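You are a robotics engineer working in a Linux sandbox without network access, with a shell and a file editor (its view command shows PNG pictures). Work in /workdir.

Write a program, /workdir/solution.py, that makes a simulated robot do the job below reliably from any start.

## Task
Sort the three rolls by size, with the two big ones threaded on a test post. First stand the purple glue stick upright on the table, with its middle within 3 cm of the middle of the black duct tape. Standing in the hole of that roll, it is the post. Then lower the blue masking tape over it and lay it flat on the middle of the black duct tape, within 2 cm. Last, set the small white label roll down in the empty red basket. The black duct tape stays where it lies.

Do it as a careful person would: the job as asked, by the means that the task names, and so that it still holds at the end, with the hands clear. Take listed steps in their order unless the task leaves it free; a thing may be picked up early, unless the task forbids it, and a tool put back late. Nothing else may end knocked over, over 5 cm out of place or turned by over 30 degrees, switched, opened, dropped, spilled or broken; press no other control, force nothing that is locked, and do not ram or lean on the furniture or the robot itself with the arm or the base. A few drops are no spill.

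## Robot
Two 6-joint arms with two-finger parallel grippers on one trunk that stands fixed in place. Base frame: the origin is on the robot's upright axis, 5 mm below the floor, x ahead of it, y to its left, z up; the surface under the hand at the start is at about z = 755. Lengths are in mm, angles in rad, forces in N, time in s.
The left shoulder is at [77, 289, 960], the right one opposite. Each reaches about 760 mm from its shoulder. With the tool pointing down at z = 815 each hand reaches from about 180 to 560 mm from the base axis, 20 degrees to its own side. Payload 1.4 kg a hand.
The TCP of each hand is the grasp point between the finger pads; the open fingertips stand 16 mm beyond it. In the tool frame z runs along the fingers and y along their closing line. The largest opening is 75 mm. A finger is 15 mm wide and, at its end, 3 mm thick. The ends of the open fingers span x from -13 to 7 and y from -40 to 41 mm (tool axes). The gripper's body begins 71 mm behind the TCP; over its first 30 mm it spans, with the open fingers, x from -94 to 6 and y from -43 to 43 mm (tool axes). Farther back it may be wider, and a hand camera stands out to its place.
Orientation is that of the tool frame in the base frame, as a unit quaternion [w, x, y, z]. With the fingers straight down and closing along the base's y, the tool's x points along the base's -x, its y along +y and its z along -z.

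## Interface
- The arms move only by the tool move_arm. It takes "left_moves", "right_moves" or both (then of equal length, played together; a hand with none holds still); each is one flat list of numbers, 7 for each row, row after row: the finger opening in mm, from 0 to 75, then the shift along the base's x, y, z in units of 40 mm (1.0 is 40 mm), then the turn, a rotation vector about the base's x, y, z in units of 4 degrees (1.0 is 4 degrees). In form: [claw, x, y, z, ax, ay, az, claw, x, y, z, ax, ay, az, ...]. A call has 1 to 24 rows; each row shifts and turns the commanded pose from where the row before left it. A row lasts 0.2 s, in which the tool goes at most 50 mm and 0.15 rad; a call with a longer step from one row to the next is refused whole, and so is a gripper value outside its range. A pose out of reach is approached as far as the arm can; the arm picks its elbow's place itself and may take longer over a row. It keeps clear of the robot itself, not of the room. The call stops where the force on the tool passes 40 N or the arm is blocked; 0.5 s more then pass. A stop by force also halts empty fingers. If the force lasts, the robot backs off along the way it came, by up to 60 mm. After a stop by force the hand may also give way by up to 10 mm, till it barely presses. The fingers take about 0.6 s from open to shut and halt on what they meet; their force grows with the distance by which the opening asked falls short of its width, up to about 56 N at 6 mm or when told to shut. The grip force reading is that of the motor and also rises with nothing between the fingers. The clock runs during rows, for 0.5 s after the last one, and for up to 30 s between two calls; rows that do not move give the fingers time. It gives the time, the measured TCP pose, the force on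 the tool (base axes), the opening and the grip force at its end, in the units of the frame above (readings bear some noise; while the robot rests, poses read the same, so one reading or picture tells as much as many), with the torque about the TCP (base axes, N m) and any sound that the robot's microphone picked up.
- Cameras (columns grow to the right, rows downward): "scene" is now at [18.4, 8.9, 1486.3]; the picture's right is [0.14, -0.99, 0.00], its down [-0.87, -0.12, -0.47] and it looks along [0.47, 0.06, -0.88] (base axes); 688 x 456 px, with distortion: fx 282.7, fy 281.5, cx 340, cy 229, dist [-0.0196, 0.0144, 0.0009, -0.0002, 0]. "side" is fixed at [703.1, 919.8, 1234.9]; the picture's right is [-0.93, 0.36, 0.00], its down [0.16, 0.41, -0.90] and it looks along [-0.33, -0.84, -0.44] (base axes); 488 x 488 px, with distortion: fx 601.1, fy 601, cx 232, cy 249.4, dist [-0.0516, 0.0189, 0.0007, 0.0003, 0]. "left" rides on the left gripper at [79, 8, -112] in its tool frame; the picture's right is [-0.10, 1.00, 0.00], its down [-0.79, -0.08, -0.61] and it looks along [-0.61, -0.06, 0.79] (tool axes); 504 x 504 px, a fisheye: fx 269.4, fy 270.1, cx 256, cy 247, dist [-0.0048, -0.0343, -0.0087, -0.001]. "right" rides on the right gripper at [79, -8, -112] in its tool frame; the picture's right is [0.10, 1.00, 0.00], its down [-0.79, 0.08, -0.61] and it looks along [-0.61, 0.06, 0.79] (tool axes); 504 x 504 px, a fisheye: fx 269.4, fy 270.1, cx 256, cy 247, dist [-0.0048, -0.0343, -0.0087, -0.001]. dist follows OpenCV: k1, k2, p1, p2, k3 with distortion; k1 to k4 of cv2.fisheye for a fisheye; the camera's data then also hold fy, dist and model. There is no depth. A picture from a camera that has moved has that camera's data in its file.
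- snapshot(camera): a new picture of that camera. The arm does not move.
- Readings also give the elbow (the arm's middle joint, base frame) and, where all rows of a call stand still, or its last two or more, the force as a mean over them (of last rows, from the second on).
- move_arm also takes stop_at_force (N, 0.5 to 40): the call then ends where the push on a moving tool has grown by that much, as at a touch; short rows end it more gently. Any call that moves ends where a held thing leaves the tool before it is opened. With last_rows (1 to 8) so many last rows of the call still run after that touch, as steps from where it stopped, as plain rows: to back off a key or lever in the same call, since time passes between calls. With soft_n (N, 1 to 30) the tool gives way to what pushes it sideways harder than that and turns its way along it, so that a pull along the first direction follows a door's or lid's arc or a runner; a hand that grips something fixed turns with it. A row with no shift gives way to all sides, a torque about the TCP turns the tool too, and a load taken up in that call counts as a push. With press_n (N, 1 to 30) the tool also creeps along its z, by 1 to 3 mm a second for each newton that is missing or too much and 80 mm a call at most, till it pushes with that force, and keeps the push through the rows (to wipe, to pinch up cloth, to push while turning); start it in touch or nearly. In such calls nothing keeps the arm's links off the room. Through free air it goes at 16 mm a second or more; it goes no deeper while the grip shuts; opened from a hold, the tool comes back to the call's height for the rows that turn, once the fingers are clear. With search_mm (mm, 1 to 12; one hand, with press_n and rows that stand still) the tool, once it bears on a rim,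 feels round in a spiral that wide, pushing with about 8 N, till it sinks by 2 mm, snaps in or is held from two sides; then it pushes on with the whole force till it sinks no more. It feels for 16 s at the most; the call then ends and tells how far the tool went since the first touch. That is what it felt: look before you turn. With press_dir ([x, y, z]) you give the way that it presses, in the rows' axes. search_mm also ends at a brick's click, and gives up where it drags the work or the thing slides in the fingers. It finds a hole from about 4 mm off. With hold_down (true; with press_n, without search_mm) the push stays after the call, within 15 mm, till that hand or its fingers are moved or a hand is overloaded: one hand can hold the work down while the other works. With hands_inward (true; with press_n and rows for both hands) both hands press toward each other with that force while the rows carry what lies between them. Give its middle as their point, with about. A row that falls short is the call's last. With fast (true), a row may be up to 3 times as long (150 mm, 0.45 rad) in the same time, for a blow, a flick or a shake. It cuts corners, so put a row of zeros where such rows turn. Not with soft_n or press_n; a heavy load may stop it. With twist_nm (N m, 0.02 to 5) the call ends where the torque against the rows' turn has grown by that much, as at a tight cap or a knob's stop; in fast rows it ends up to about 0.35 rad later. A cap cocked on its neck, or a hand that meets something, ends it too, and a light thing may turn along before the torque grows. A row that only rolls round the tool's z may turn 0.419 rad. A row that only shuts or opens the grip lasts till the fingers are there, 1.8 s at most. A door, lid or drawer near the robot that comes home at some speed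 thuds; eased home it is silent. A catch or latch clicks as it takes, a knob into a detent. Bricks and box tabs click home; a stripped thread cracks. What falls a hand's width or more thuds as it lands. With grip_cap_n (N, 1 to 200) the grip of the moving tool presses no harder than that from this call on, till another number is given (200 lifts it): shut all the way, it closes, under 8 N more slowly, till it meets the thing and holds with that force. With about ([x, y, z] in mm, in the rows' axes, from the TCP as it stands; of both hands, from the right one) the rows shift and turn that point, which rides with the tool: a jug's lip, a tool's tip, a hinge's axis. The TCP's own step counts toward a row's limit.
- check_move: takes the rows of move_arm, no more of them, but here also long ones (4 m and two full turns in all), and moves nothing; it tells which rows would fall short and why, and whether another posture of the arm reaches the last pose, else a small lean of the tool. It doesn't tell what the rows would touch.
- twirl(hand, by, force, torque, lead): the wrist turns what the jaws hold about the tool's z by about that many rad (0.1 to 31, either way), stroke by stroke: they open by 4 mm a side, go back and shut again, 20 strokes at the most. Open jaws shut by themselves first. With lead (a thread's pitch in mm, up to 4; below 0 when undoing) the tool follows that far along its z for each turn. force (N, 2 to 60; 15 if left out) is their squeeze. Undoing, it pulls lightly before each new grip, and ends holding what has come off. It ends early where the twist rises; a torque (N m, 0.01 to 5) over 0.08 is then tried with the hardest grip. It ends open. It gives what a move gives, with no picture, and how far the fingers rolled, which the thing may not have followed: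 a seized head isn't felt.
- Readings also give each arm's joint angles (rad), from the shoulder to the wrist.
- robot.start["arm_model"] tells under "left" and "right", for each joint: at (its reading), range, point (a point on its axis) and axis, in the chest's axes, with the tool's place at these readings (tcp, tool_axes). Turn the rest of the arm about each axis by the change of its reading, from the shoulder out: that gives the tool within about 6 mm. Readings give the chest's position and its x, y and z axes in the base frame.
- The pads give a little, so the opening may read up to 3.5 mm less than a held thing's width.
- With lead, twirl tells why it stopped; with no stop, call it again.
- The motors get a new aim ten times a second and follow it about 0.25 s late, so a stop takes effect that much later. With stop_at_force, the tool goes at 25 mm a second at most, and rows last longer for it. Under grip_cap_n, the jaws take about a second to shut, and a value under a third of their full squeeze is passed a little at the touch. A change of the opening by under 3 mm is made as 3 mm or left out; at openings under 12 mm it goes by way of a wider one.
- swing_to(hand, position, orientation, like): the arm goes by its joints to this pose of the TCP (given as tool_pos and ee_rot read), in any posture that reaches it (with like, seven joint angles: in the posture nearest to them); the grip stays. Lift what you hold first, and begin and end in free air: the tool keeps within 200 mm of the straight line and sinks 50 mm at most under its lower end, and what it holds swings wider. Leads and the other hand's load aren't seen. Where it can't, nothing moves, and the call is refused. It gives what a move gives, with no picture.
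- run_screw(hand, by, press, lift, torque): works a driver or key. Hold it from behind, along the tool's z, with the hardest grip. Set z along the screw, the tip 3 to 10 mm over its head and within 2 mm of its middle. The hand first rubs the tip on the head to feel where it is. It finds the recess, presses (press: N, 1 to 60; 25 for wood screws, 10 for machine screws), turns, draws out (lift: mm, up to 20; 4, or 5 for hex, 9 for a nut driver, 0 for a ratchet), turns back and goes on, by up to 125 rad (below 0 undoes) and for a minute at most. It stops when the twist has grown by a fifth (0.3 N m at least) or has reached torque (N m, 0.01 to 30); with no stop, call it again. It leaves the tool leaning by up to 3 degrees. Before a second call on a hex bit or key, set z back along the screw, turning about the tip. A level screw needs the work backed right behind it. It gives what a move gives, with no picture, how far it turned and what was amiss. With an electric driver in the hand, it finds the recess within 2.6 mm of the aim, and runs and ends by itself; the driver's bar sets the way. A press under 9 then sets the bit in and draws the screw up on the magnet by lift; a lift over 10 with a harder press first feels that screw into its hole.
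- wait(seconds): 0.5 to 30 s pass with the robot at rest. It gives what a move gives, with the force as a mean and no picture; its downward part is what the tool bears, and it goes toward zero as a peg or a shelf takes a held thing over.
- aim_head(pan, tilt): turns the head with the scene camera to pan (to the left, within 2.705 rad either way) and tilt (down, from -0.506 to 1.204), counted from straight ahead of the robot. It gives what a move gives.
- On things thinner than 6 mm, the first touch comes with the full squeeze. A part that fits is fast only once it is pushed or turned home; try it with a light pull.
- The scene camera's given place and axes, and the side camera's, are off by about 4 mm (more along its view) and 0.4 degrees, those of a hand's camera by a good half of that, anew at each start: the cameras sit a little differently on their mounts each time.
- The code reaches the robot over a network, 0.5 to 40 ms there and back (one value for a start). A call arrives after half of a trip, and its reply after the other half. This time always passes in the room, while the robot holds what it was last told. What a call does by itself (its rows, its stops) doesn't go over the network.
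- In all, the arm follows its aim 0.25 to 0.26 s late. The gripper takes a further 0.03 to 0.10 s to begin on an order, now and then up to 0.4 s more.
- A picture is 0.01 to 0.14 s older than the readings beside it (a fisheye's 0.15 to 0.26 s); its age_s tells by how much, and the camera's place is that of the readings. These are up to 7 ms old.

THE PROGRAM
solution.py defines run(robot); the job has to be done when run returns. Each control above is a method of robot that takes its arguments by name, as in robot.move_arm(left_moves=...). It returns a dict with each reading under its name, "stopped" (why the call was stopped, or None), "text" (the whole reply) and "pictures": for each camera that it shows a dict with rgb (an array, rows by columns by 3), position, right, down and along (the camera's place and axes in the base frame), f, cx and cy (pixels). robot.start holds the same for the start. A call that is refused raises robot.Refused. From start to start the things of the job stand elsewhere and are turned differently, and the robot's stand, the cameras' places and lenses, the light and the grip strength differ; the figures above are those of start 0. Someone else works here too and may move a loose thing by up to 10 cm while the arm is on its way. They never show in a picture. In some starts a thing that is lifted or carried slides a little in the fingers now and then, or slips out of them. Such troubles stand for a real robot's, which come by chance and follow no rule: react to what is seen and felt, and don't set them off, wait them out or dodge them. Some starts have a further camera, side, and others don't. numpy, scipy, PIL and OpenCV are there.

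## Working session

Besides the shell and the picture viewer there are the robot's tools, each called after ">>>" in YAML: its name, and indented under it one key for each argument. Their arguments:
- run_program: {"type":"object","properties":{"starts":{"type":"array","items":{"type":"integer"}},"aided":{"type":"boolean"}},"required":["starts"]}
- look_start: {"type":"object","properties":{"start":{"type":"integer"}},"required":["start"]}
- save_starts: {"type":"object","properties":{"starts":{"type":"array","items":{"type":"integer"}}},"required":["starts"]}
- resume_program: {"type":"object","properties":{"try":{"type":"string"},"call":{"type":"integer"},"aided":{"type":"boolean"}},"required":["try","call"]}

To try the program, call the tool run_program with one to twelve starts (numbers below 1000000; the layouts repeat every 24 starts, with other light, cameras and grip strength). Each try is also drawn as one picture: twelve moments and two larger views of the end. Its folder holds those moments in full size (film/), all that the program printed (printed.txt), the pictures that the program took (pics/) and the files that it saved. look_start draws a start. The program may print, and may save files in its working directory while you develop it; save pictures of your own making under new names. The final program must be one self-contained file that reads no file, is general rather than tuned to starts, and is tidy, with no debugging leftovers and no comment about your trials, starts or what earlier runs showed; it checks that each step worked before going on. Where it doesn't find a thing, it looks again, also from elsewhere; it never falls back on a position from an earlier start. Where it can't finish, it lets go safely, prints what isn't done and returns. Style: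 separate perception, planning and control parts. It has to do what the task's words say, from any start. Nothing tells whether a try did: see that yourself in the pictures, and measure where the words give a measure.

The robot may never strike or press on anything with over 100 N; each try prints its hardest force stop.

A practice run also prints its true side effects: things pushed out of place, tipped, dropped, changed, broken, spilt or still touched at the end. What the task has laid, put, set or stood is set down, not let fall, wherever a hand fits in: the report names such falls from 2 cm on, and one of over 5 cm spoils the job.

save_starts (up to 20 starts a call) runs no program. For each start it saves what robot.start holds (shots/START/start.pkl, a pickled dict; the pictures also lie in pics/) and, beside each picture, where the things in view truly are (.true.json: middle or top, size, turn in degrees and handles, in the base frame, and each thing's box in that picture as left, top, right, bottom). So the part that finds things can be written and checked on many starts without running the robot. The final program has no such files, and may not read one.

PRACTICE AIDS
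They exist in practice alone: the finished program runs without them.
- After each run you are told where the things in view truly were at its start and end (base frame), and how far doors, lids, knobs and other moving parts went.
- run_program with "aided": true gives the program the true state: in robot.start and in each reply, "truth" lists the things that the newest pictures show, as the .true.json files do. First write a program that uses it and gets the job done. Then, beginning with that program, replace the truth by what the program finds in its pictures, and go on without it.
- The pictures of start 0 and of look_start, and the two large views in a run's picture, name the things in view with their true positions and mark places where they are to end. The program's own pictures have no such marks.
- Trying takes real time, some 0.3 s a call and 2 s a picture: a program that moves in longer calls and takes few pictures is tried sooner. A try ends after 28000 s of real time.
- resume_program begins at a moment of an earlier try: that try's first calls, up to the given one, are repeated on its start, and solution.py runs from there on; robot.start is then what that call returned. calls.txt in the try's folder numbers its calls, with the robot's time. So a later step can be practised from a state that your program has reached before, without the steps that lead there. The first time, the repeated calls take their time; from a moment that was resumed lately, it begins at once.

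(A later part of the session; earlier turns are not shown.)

```bash
cd /workdir; mkdir -p dev; cat > dev/util.py <<'E'
import json,glob,pickle,numpy as np,cv2
def truth(s):
    T={}
    for f in glob.glob(f'/workdir/shots/{s}/pics/*.true.json'):
        for t in json.load(open(f))['things']:
            n=t['name']
            if n=='spare basket' and 'top' in t: n='basket floor'
            T[n]=t
    return T
def start(s): return pickle.load(open(f'/workdir/shots/{s}/start.pkl','rb'))
def sheet(ims,cols,path):
    h=max(i.shape[0] for i in ims); w=max(i.shape[1] for i in ims)
    rows=(len(ims)+cols-1)//cols
    S=np.zeros((rows*h,cols*w,3),np.uint8)
    for k,i in enumerate(ims):
        S[k//cols*h:k//cols*h+i.shape[0],k%cols*w:k%cols*w+i.shape[1]]=i
    cv2.imwrite(path,S[...,::-1])
E
cd dev; python3 -c "
from util import *
for s in range(20):
    T=truth(s); d=start(s)
    print(s,[ (n[:8],T[n].get('centre',T[n].get('top'))[:2]) for n in ['glue stick','duct tape','masking tape','spare label roll','spare basket'] if n in T], T.get('spare basket',{}).get('yaw'),T['sorting table']['top'][2],list(d['pictures']),d['head pan, tilt'],d['left_tool_pos'],d['right_tool_pos'],d['chest position'])
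sheet([start(s)['pictures']['scene']['rgb'] for s in range(9)],3,'a.png')
sheet([start(s)['pictures']['scene']['rgb'] for s in range(9,18)],3,'b.png')
sheet([start(s)['pictures']['right']['rgb'] for s in range(12)],4,'c.png')
"
```

```text
0 [('glue sti', [447.0, -84.0]), ('duct tap', [334.0, -188.0]), ('masking ', [262.0, -34.0]), ('spare la', [298.0, 167.0]), ('spare ba', [634.0, 264.0])] -156.0 755.0 ['scene', 'right', 'left', 'side'] [0.138, 1.08] [319.6, 100.1, 967.6] [302.0, -142.1, 967.8] [-0.0, -0.1, 959.9]
1 [('glue sti', [505.0, -26.0]), ('duct tap', [451.0, -129.0]), ('masking ', [290.0, -114.0]), ('spare la', [288.0, 279.0]), ('spare ba', [685.0, 245.0])] 162.0 757.0 ['scene', 'right', 'left', 'side'] [0.464, 1.059] [296.1, 153.2, 969.6] [255.0, -90.6, 996.4] [-0.2, 0.1, 960.1]
2 [('glue sti', [539.0, -71.0]), ('duct tap', [577.0, -203.0]), ('masking ', [311.0, -148.0]), ('spare la', [317.0, 210.0]), ('spare ba', [709.0, 188.0])] -72.0 743.0 ['scene', 'right', 'left', 'side'] [0.278, 1.035] [317.5, 99.1, 956.5] [292.6, -159.1, 992.7] [-0.1, -0.1, 960.0]
3 [('glue sti', [445.0, -18.0]), ('duct tap', [515.0, -124.0]), ('masking ', [285.0, -22.0]), ('spare la', [260.0, 229.0]), ('spare ba', [652.0, 259.0])] 113.0 746.0 ['scene', 'right', 'left', 'side'] [0.365, 0.941] [353.1, 175.1, 959.2] [323.0, -79.3, 959.1] [0.1, 0.3, 959.8]
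4 [('glue sti', [433.0, -185.0]), ('duct tap', [373.0, -272.0]), ('masking ', [239.0, -283.0]), ('spare la', [276.0, 109.0]), ('spare ba', [556.0, 162.0])] -10.0 759.0 ['scene', 'right', 'left', 'side'] [0.237, 1.201] [271.4, 36.3, 971.6] [308.4, -244.8, 970.8] [0.0, -0.1, 959.9]
5 [('glue sti', [445.0, -187.0]), ('duct tap', [477.0, -272.0]), ('masking ', [219.0, -251.0]), ('spare la', [252.0, -26.0]), ('spare ba', [599.0, 113.0])] -68.0 754.0 ['scene', 'right', 'left', 'side'] [0.044, 1.018] [270.6, 24.9, 966.0] [347.0, -272.1, 966.4] [0.0, -0.1, 960.0]
6 [('glue sti', [483.0, -135.0]), ('duct tap', [565.0, -244.0]), ('masking ', [269.0, -106.0]), ('spare la', [374.0, 167.0])] None 742.0 ['scene', 'right', 'left', 'side'] [0.213, 1.175] [266.2, 53.5, 954.2] [345.5, -184.3, 953.5] [0.2, 0.0, 959.8]
7 [('glue sti', [592.0, -20.0]), ('duct tap', [435.0, -125.0]), ('masking ', [306.0, 55.0]), ('spare la', [423.0, 276.0]), ('spare ba', [683.0, 304.0])] 93.0 749.0 ['scene', 'right', 'left', 'side'] [0.646, 1.199] [339.0, 205.7, 962.7] [322.6, -86.3, 962.0] [0.1, -0.0, 959.9]
8 [('glue sti', [563.0, -94.0]), ('duct tap', [413.0, -258.0]), ('masking ', [392.0, -33.0]), ('spare la', [292.0, 97.0])] None 744.0 ['scene', 'right', 'left', 'side'] [0.009, 1.145] [267.6, 57.4, 956.7] [368.0, -230.3, 956.1] [-0.1, 0.1, 960.1]
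9 [('glue sti', [448.0, -177.0]), ('duct tap', [508.0, -295.0]), ('masking ', [267.0, -146.0]), ('spare la', [260.0, 111.0]), ('spare ba', [563.0, 162.0])] -72.0 748.0 ['scene', 'right', 'left', 'side'] [0.265, 1.175] [265.6, 60.5, 961.8] [336.9, -256.4, 960.4] [-0.0, -0.0, 960.0]
10 [('glue sti', [466.0, 42.0]), ('duct tap', [329.0, -172.0]), ('masking ', [259.0, 77.0]), ('spare la', [309.0, 360.0]), ('spare ba', [592.0, 416.0])] 179.0 741.0 ['scene', 'right', 'left', 'side'] [0.124, 1.087] [353.4, 230.2, 988.1] [265.3, -56.2, 953.7] [-0.1, -0.1, 960.0]
11 [('glue sti', [516.0, -135.0]), ('duct tap', [592.0, -310.0]), ('masking ', [314.0, -115.0]), ('spare la', [299.0, 157.0]), ('spare ba', [580.0, 161.0])] 168.0 752.0 ['scene', 'right', 'left', 'side'] [0.379, 1.18] [266.2, 62.8, 1014.9] [318.9, -231.3, 1010.0] [0.1, -0.1, 960.2]
12 [('glue sti', [461.0, -40.0]), ('duct tap', [380.0, -231.0]), ('masking ', [344.0, -29.0]), ('spare la', [320.0, 208.0]), ('spare ba', [627.0, 326.0])] 99.0 743.0 ['scene', 'right', 'left', 'side'] [0.449, 1.021] [354.1, 176.1, 955.9] [314.3, -108.0, 956.2] [0.1, 0.1, 959.9]
13 [('glue sti', [551.0, 10.0]), ('duct tap', [559.0, -90.0]), ('masking ', [297.0, -56.0]), ('spare la', [359.0, 206.0]), ('spare ba', [636.0, 349.0])] 87.0 754.0 ['scene', 'right', 'left', 'side'] [0.37, 1.077] [351.6, 180.8, 966.9] [313.1, -118.8, 966.6] [0.0, 0.1, 959.9]
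14 [('glue sti', [430.0, 2.0]), ('duct tap', [254.0, -109.0]), ('masking ', [236.0, 64.0]), ('spare la', [246.0, 256.0]), ('spare ba', [581.0, 348.0])] -143.0 758.0 ['scene', 'right', 'left', 'side'] [0.592, 1.086] [311.4, 242.2, 1029.1] [292.4, -414.1, 967.7] [-0.0, 0.0, 960.0]
15 [('glue sti', [481.0, -117.0]), ('duct tap', [352.0, -261.0]), ('masking ', [285.0, -90.0]), ('spare la', [245.0, 72.0])] None 748.0 ['scene', 'right', 'left', 'side'] [0.314, 1.054] [269.5, 48.7, 960.8] [327.2, -220.5, 960.1] [-0.3, -0.1, 960.2]
16 [('glue sti', [510.0, -135.0]), ('duct tap', [431.0, -286.0]), ('masking ', [366.0, -138.0]), ('spare la', [323.0, 10.0]), ('spare ba', [650.0, 178.0])] -160.0 753.0 ['scene', 'right', 'left', 'side'] [0.377, 0.953] [270.7, 24.5, 965.2] [284.7, -171.7, 1026.4] [0.0, -0.1, 960.0]
17 [('glue sti', [445.0, 63.0]), ('duct tap', [392.0, -81.0]), ('masking ', [253.0, -46.0]), ('spare la', [329.0, 275.0]), ('spare ba', [650.0, 352.0])] 138.0 743.0 ['scene', 'right', 'left', 'side'] [0.291, 1.143] [330.3, 214.6, 975.4] [263.6, -73.5, 982.0] [-0.1, -0.0, 960.2]
18 [('glue sti', [419.0, 106.0]), ('duct tap', [404.0, -39.0]), ('masking ', [208.0, 135.0]), ('spare la', [249.0, 352.0]), ('spare ba', [545.0, 496.0])] -1.0 741.0 ['scene', 'right', 'left', 'side'] [0.429, 1.063] [344.8, 393.9, 954.2] [271.3, -18.5, 981.2] [-0.0, 0.3, 960.0]
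19 [('glue sti', [548.0, 2.0]), ('duct tap', [541.0, -102.0]), ('masking ', [344.0, -74.0]), ('spare la', [326.0, 278.0]), ('spare ba', [582.0, 301.0])] -81.0 752.0 ['scene', 'right', 'left', 'side'] [0.298, 1.164] [304.9, 136.5, 1001.3] [319.4, -92.8, 964.7] [-0.1, 0.1, 959.9]
```

View /workdir/dev/a.png

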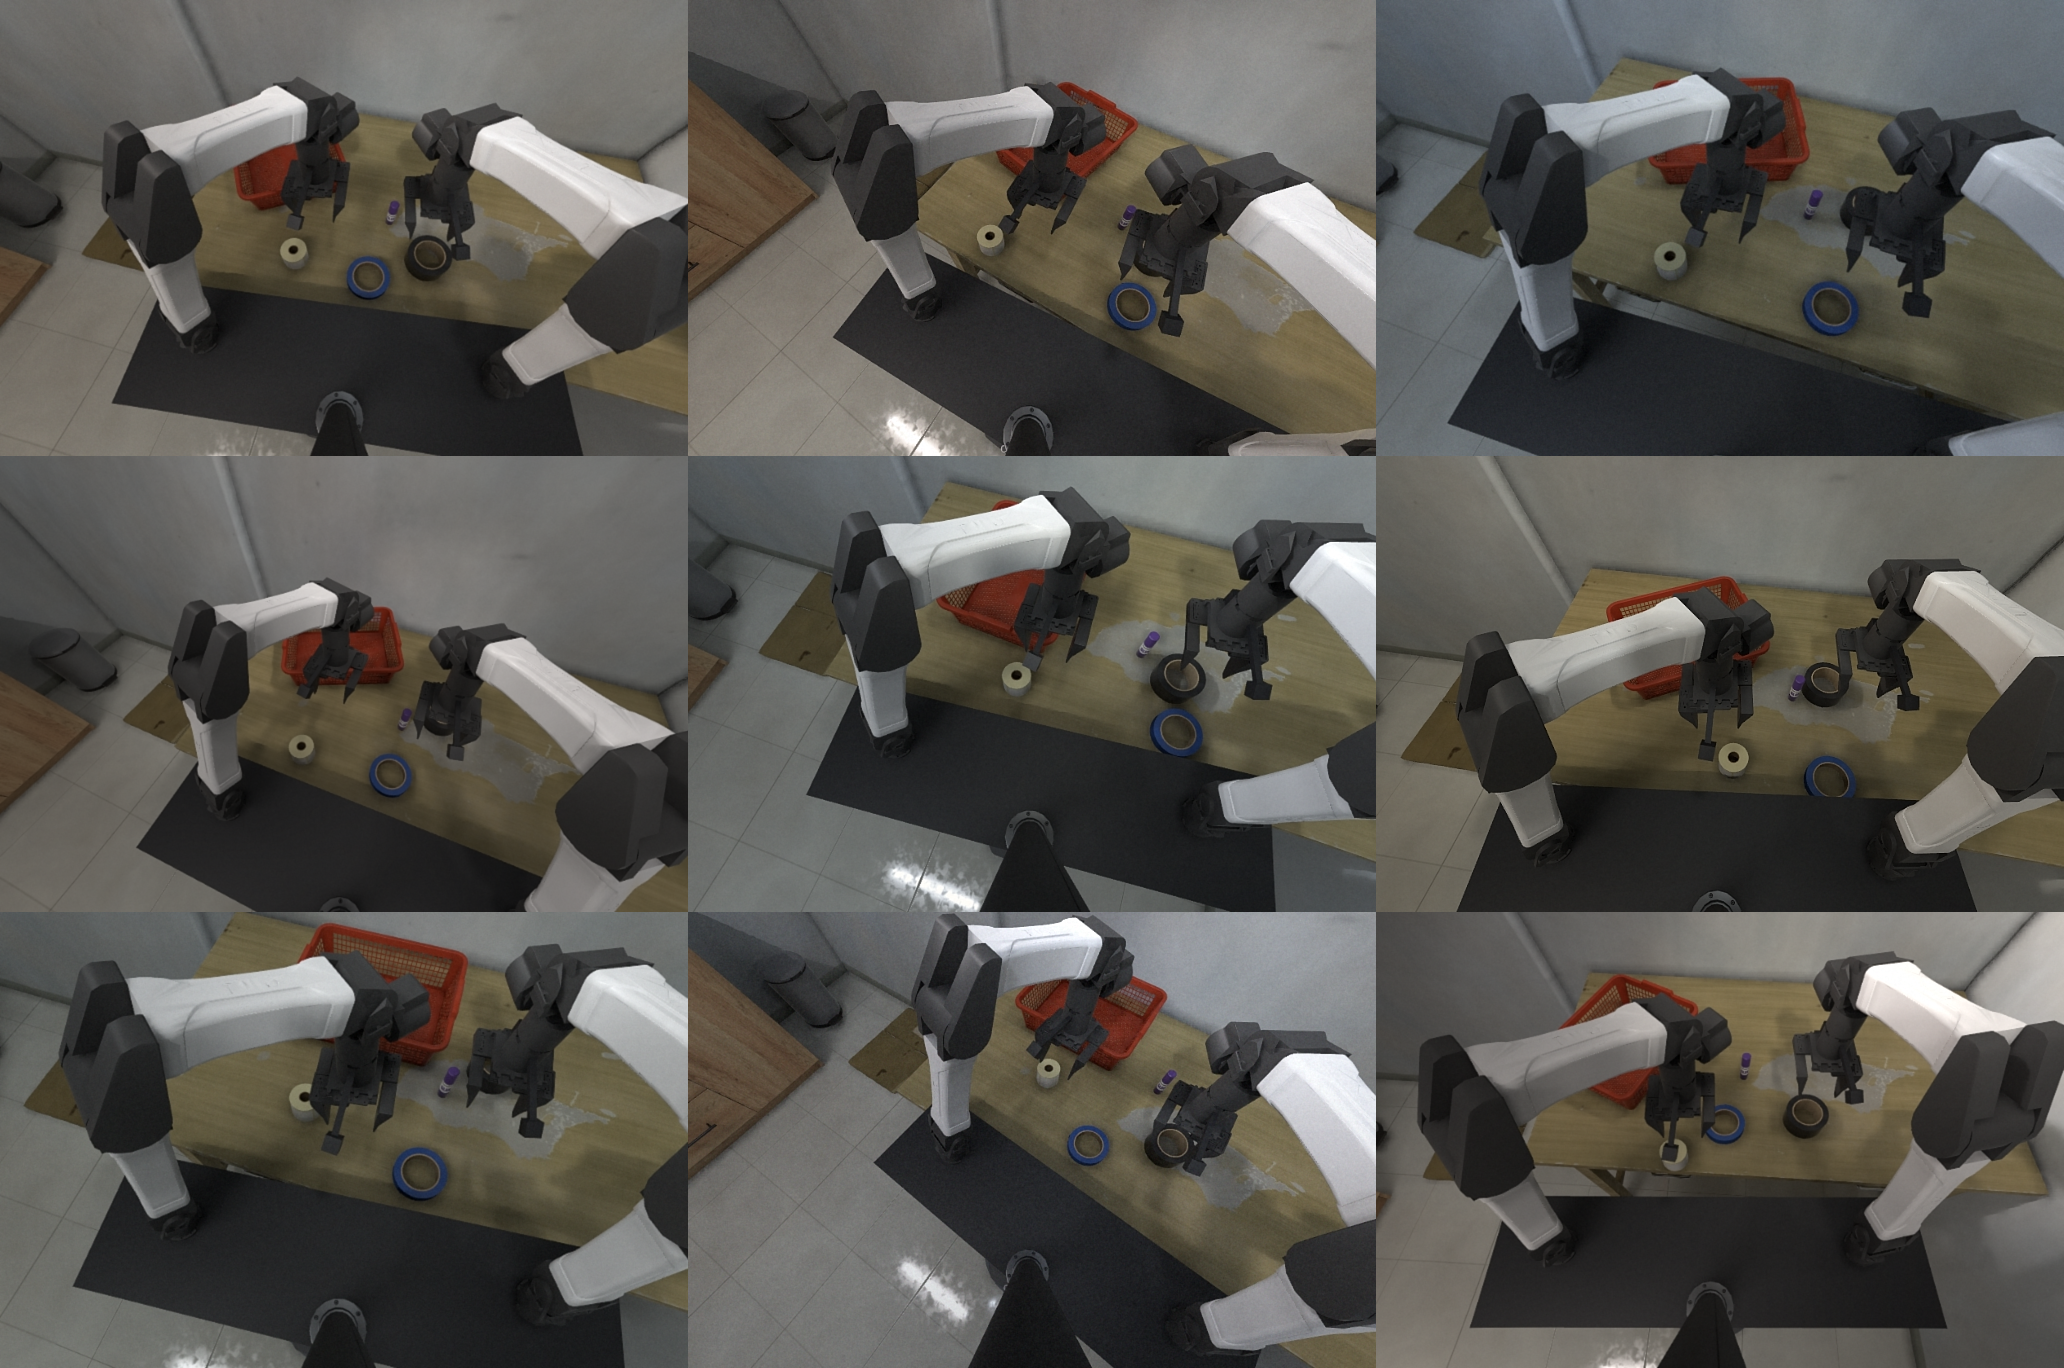

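View /workdir/dev/b.png

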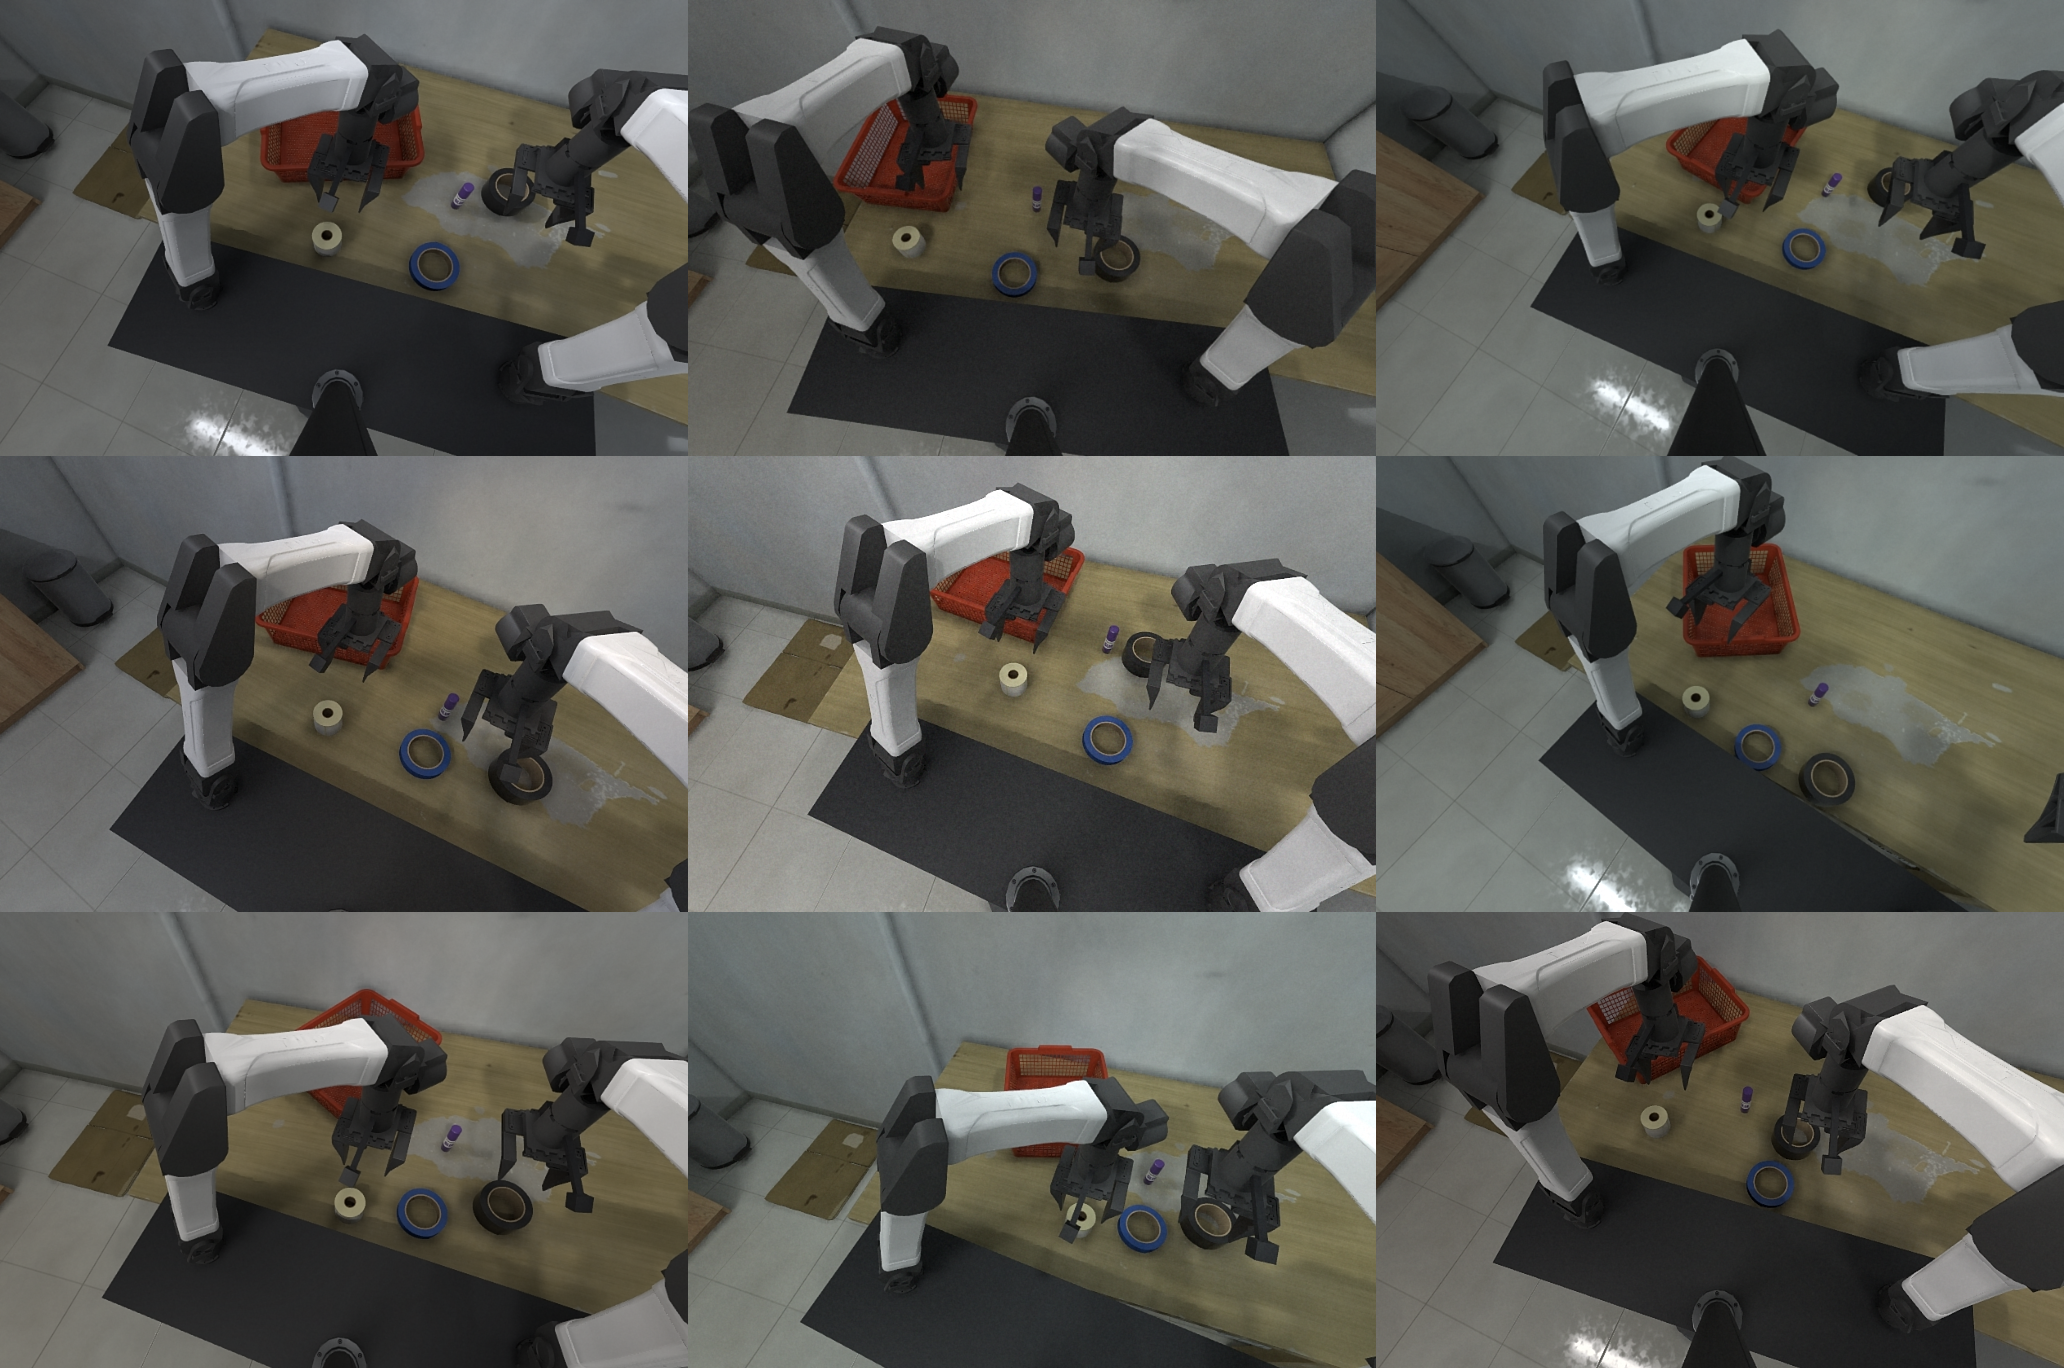

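View /workdir/dev/c.png

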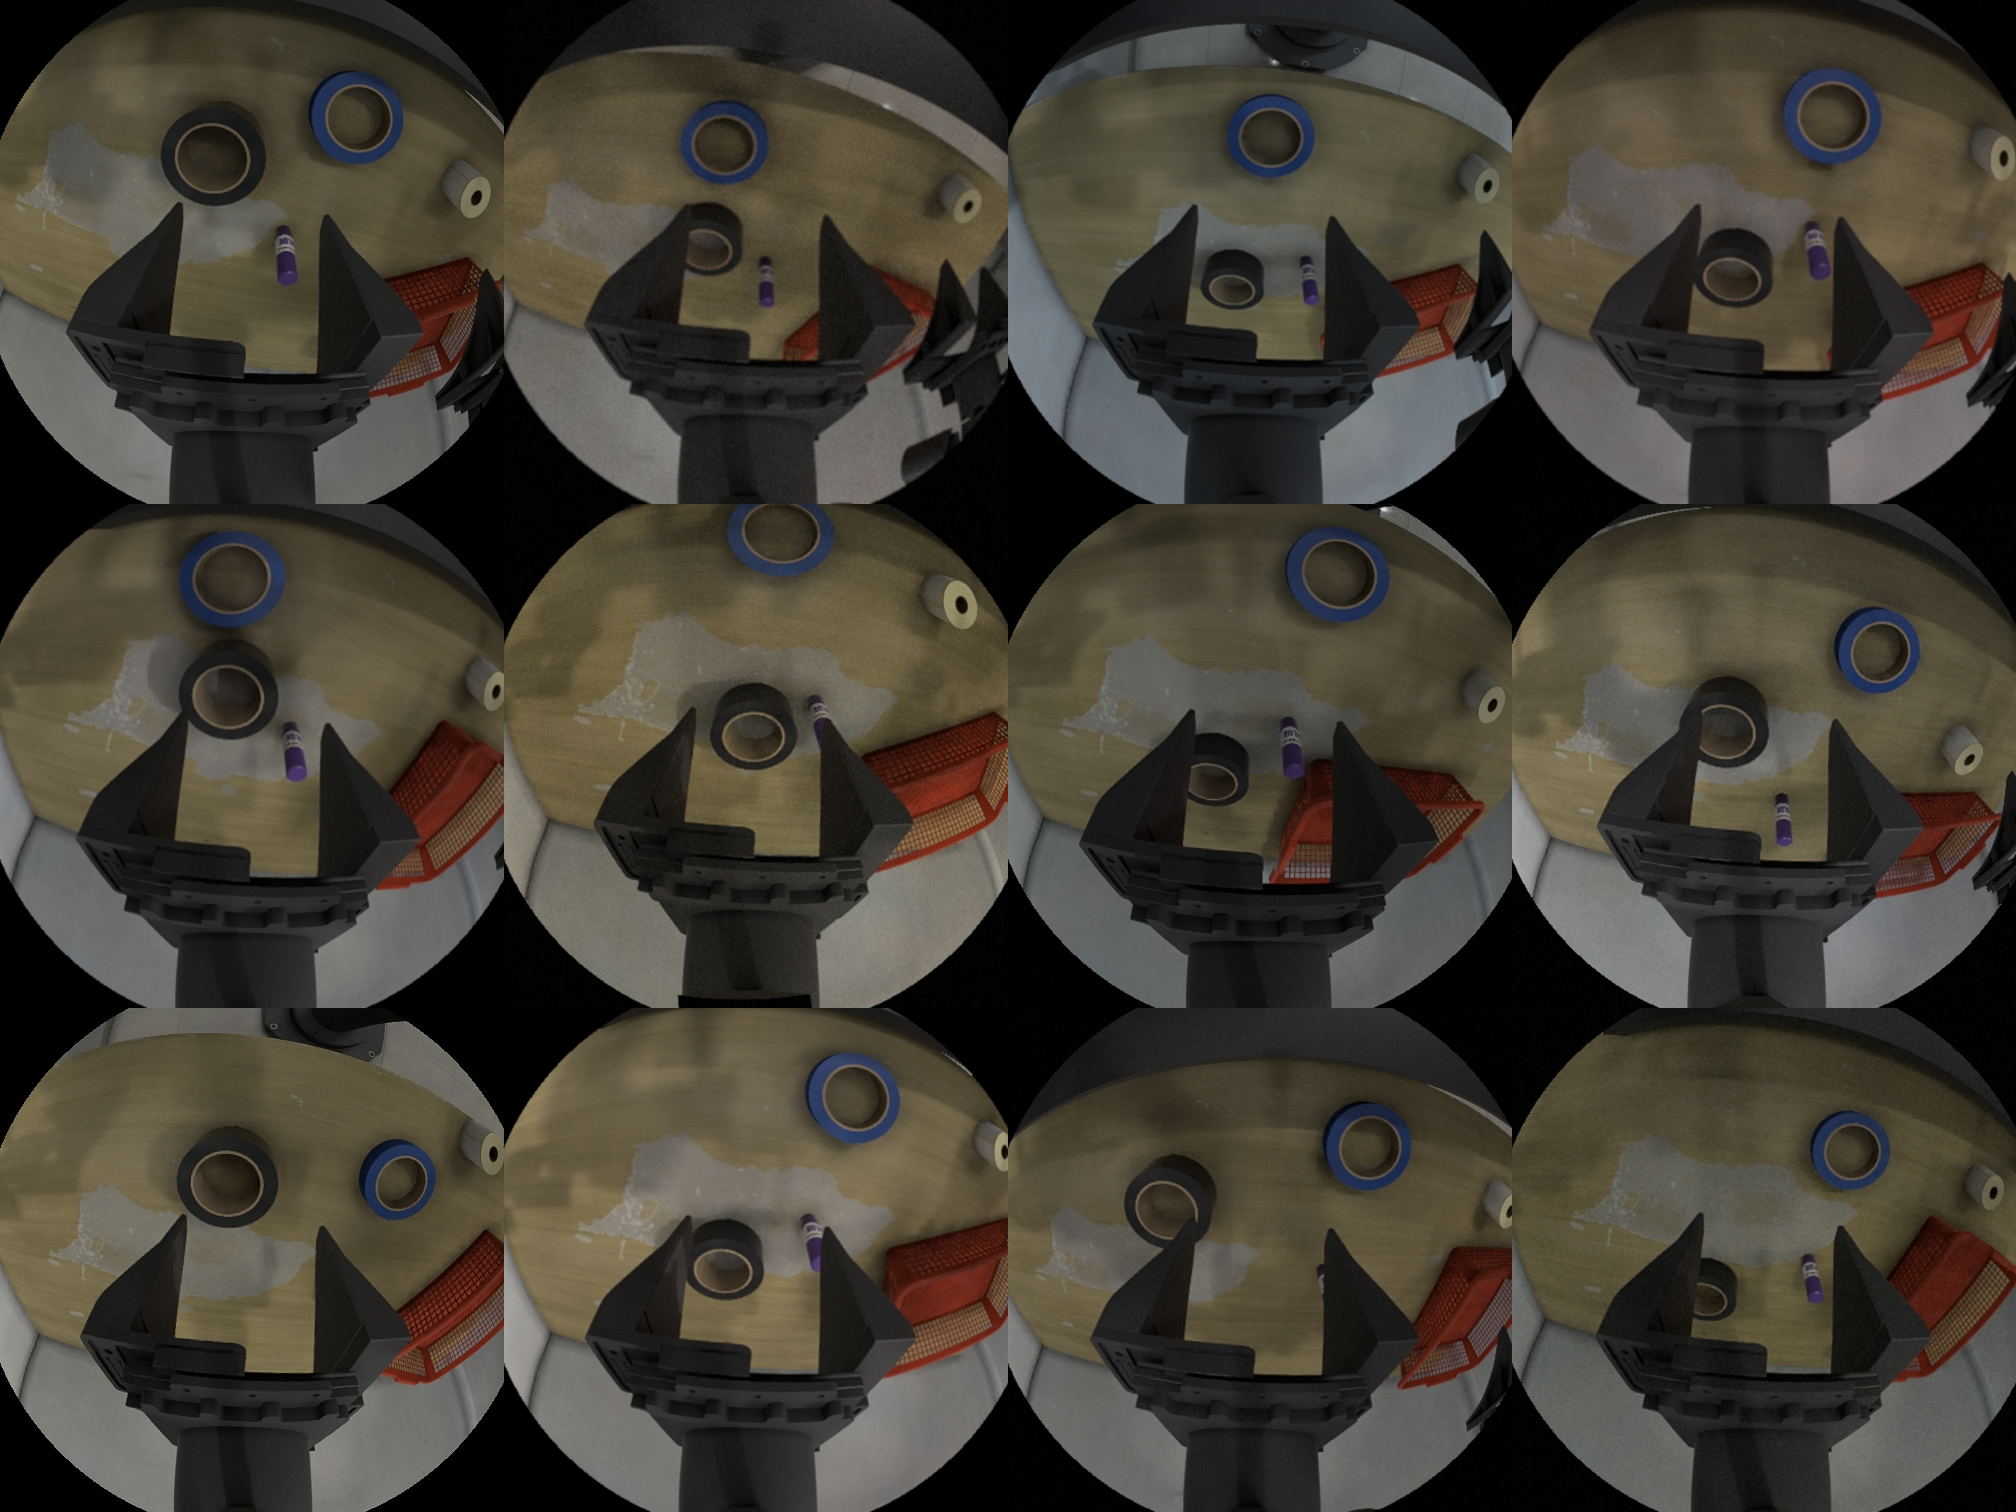

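```bash
cd /workdir/dev; python3 -c "
from util import *
sheet([start(s)['pictures']['side']['rgb'] for s in range(12)],4,'a.png')
for s in range(20):
    p=start(s)['pictures']
    print(s,[(c,p[c]['f'],p[c]['cx'],p[c]['cy'],p[c]['rgb'].shape[:2]) for c in p],p['side']['position'],p['scene']['position'])
"
```

```text
0 [('scene', 282.7, 340.0, 229.0, (456, 688)), ('right', 269.4, 256.0, 247.0, (504, 504)), ('left', 269.4, 256.0, 247.0, (504, 504)), ('side', 601.1, 232.0, 249.4, (488, 488))] [ 703.1  919.8 1234.9] [  18.4    8.9 1486.3]
1 [('scene', 288.8, 340.0, 229.0, (456, 688)), ('right', 269.4, 256.0, 247.0, (504, 504)), ('left', 269.4, 256.0, 247.0, (504, 504)), ('side', 450.4, 232.0, 249.4, (488, 488))] [ -69.2  840.  1185.1] [  13.4   29.8 1487.6]
2 [('scene', 354.1, 340.0, 229.0, (456, 688)), ('right', 269.4, 256.0, 247.0, (504, 504)), ('left', 269.4, 256.0, 247.0, (504, 504)), ('side', 642.7, 232.0, 249.4, (488, 488))] [ 863.8  841.4 1226.1] [  19.5   18.6 1489.2]
3 [('scene', 266.6, 340.0, 229.0, (456, 688)), ('right', 269.4, 256.0, 247.0, (504, 504)), ('left', 269.4, 256.0, 247.0, (504, 504)), ('side', 480.5, 232.0, 249.4, (488, 488))] [ 193.2  930.6 1268.1] [  23.    26.4 1496. ]
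4 [('scene', 311.3, 340.0, 229.0, (456, 688)), ('right', 269.4, 256.0, 247.0, (504, 504)), ('left', 269.4, 256.0, 247.0, (504, 504)), ('side', 642.7, 232.0, 249.4, (488, 488))] [ 268.4 1142.4 1293.6] [   9.5   13.5 1477.2]
5 [('scene', 312.1, 340.0, 229.0, (456, 688)), ('right', 269.4, 256.0, 247.0, (504, 504)), ('left', 269.4, 256.0, 247.0, (504, 504)), ('side', 642.7, 232.0, 249.4, (488, 488))] [ 304.6 1167.6 1342. ] [  23.2    2.9 1490.5]
6 [('scene', 361.5, 340.0, 229.0, (456, 688)), ('right', 269.4, 256.0, 247.0, (504, 504)), ('left', 269.4, 256.0, 247.0, (504, 504)), ('side', 441.9, 232.0, 249.4, (488, 488))] [ -20.1  657.5 1243.4] [  11.    12.3 1480.5]
7 [('scene', 272.7, 340.0, 229.0, (456, 688)), ('right', 269.4, 256.0, 247.0, (504, 504)), ('left', 269.4, 256.0, 247.0, (504, 504)), ('side', 432.7, 232.0, 249.4, (488, 488))] [  55.4  897.4 1040.2] [-9.000e-01  3.390e+01  1.479e+03]
8 [('scene', 296.4, 340.0, 229.0, (456, 688)), ('right', 269.4, 256.0, 247.0, (504, 504)), ('left', 269.4, 256.0, 247.0, (504, 504)), ('side', 404.9, 232.0, 249.4, (488, 488))] [ 699.6 -743.2 1260.5] [1.4400e+01 5.0000e-01 1.4823e+03]
9 [('scene', 320.4, 340.0, 229.0, (456, 688)), ('right', 269.4, 256.0, 247.0, (504, 504)), ('left', 269.4, 256.0, 247.0, (504, 504)), ('side', 572.7, 232.0, 249.4, (488, 488))] [ 589.2  813.1 1224.7] [  10.3   15.2 1480.5]
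10 [('scene', 300.6, 340.0, 229.0, (456, 688)), ('right', 269.4, 256.0, 247.0, (504, 504)), ('left', 269.4, 256.0, 247.0, (504, 504)), ('side', 516.7, 232.0, 249.4, (488, 488))] [ 504.9 1074.9 1077. ] [  18.1    8.  1485.9]
11 [('scene', 269.1, 340.0, 229.0, (456, 688)), ('right', 269.4, 256.0, 247.0, (504, 504)), ('left', 269.4, 256.0, 247.0, (504, 504)), ('side', 629.3, 232.0, 249.4, (488, 488))] [ 604.1  801.  1186.3] [   7.8   21.4 1480.2]
12 [('scene', 331.6, 340.0, 229.0, (456, 688)), ('right', 269.4, 256.0, 247.0, (504, 504)), ('left', 269.4, 256.0, 247.0, (504, 504)), ('side', 600.6, 232.0, 249.4, (488, 488))] [ 390.  1038.1 1054.7] [  16.1   29.9 1490.3]
13 [('scene', 319.4, 340.0, 229.0, (456, 688)), ('right', 269.4, 256.0, 247.0, (504, 504)), ('left', 269.4, 256.0, 247.0, (504, 504)), ('side', 642.7, 232.0, 249.4, (488, 488))] [ 209.1 1030.5 1139.7] [  14.9   23.6 1486.6]
14 [('scene', 292.5, 340.0, 229.0, (456, 688)), ('right', 269.4, 256.0, 247.0, (504, 504)), ('left', 269.4, 256.0, 247.0, (504, 504)), ('side', 572.9, 232.0, 249.4, (488, 488))] [ 373.7  990.4 1055.2] [   7.7   36.  1486. ]
15 [('scene', 323.3, 340.0, 229.0, (456, 688)), ('right', 269.4, 256.0, 247.0, (504, 504)), ('left', 269.4, 256.0, 247.0, (504, 504)), ('side', 642.7, 232.0, 249.4, (488, 488))] [ 302.8 1202.7 1302.7] [  17.5   20.6 1488. ]
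16 [('scene', 306.6, 340.0, 229.0, (456, 688)), ('right', 269.4, 256.0, 247.0, (504, 504)), ('left', 269.4, 256.0, 247.0, (504, 504)), ('side', 480.8, 232.0, 249.4, (488, 488))] [ 224.7  782.5 1093.7] [  22.1   27.  1495.1]
17 [('scene', 306.7, 340.0, 229.0, (456, 688)), ('right', 269.4, 256.0, 247.0, (504, 504)), ('left', 269.4, 256.0, 247.0, (504, 504)), ('side', 472.8, 232.0, 249.4, (488, 488))] [  35.  1020.3 1273.1] [  12.    17.5 1482.3]
18 [('scene', 359.5, 340.0, 229.0, (456, 688)), ('right', 269.4, 256.0, 247.0, (504, 504)), ('left', 269.4, 256.0, 247.0, (504, 504)), ('side', 622.3, 232.0, 249.4, (488, 488))] [ 186.  1401.7 1261.9] [  14.2   27.5 1487.4]
19 [('scene', 290.3, 340.0, 229.0, (456, 688)), ('right', 269.4, 256.0, 247.0, (504, 504)), ('left', 269.4, 256.0, 247.0, (504, 504)), ('side', 603.5, 232.0, 249.4, (488, 488))] [ 154.8  892.5 1258.9] [  10.4   17.3 1481. ]
```

View /workdir/dev/a.png

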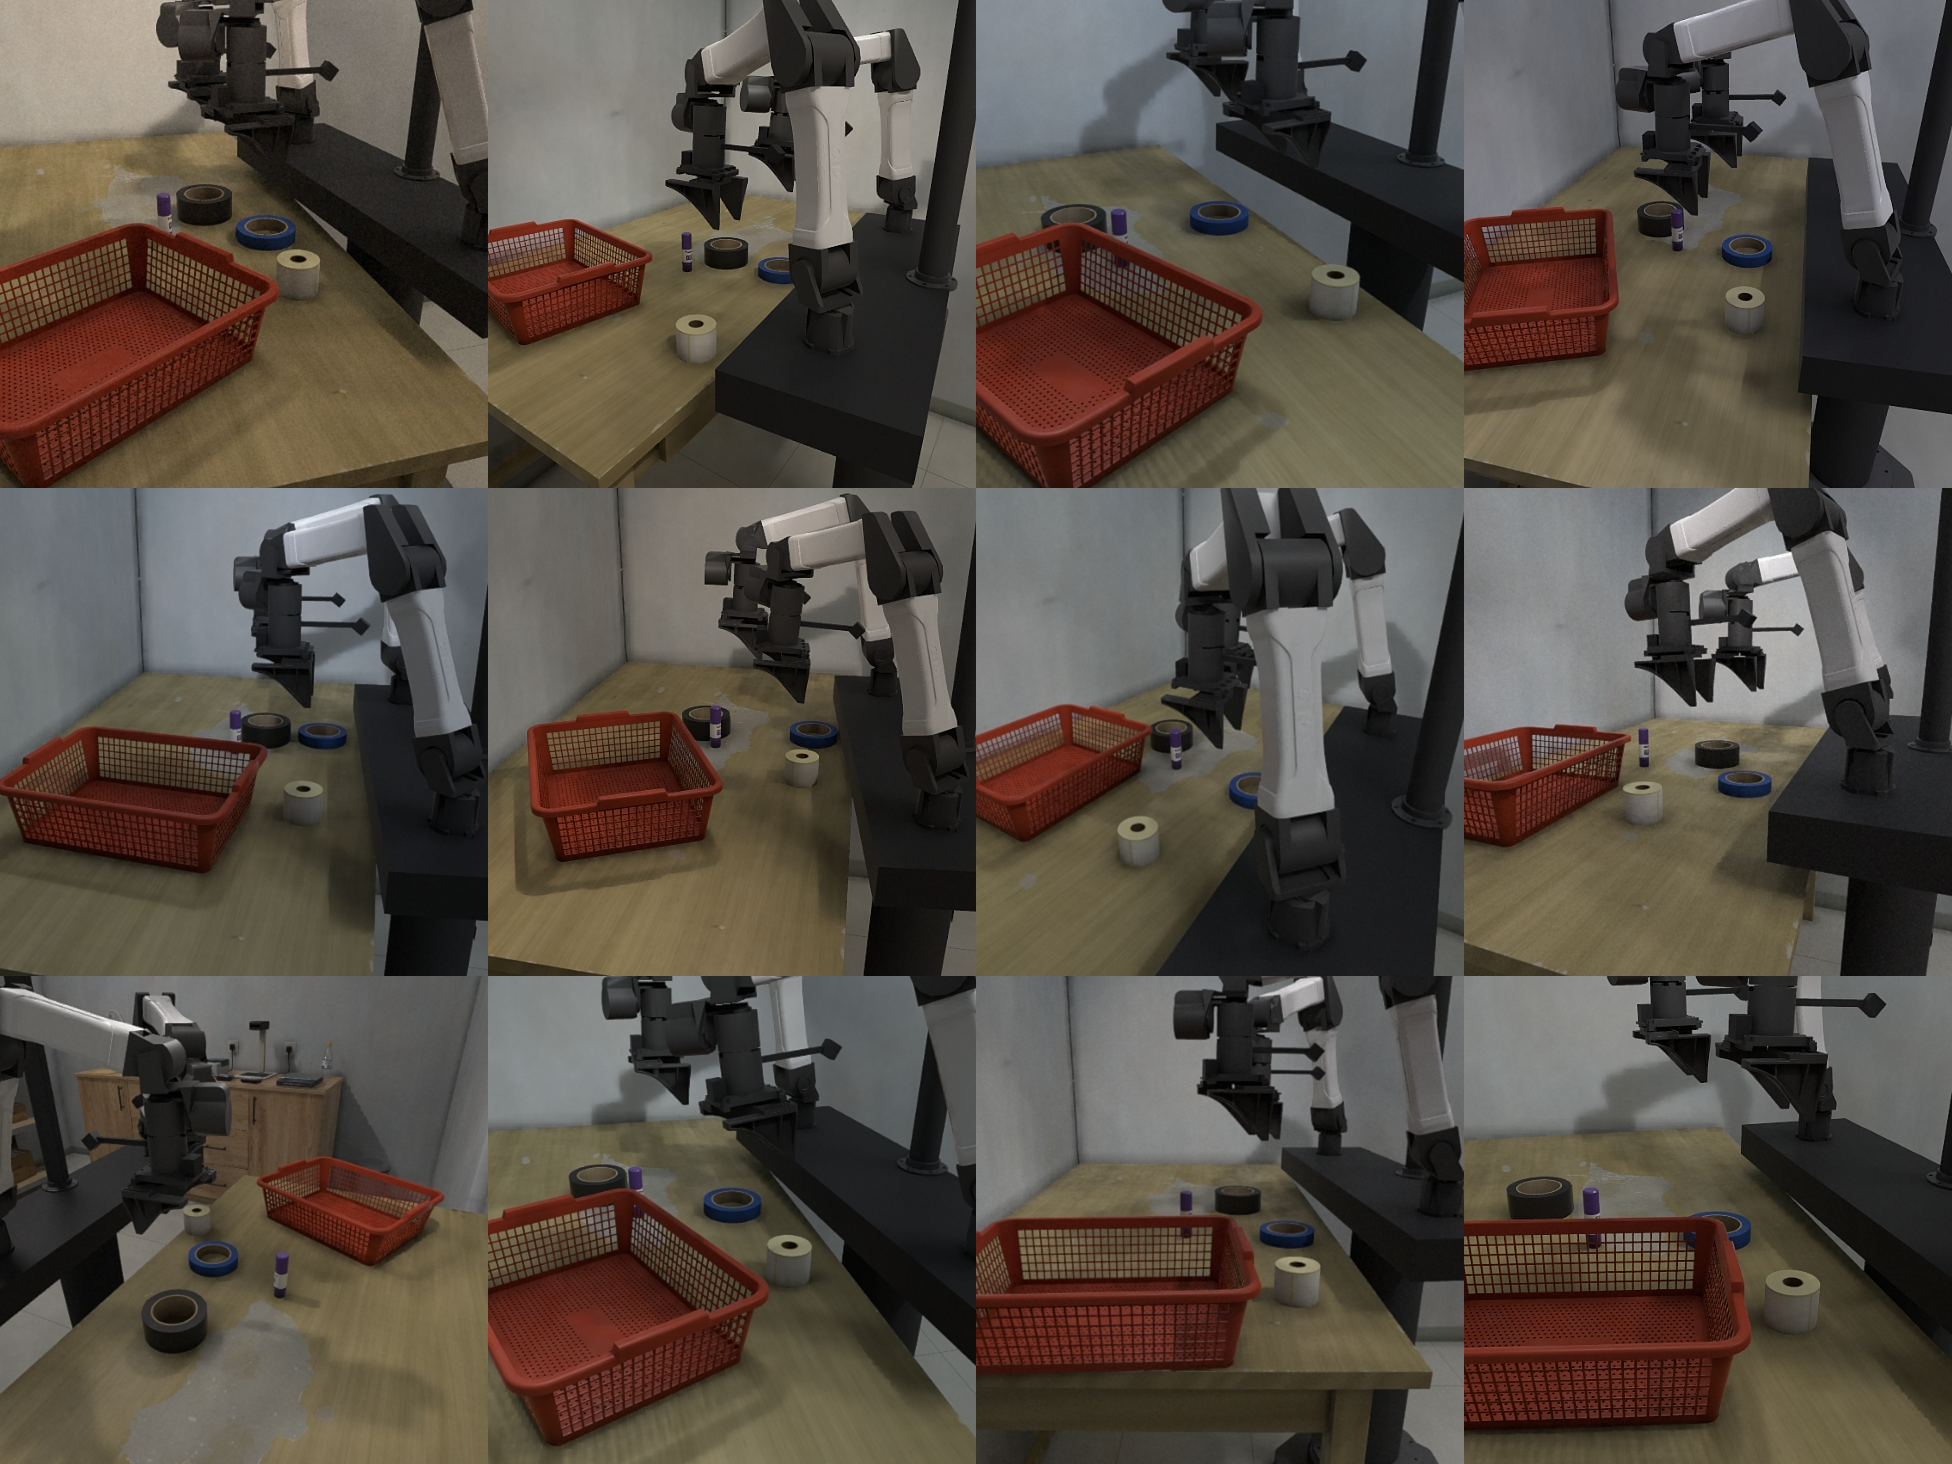

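```bash
cd /workdir/dev; python3 -c "
from util import *
def crop(s,c,x0,y0,x1,y1,k,g=1.0):
    im=start(s)['pictures'][c]['rgb'][y0:y1,x0:x1]
    im=(255*(im/255.)**g).astype(np.uint8)
    return cv2.resize(im,None,fx=k,fy=k,interpolation=cv2.INTER_CUBIC)
sheet([crop(4,'side',220,60,390,230,4,.6),crop(5,'side',215,60,385,230,4,.6),crop(11,'side',160,0,430,170,2.5,.6),crop(0,'right',150,60,420,300,2.5,.7),crop(0,'left',260,60,390,190,5,.7),crop(13,'scene',300,140,540,320,2.8,.8)],3,'a.png')
"
```

```text
(no output)
```

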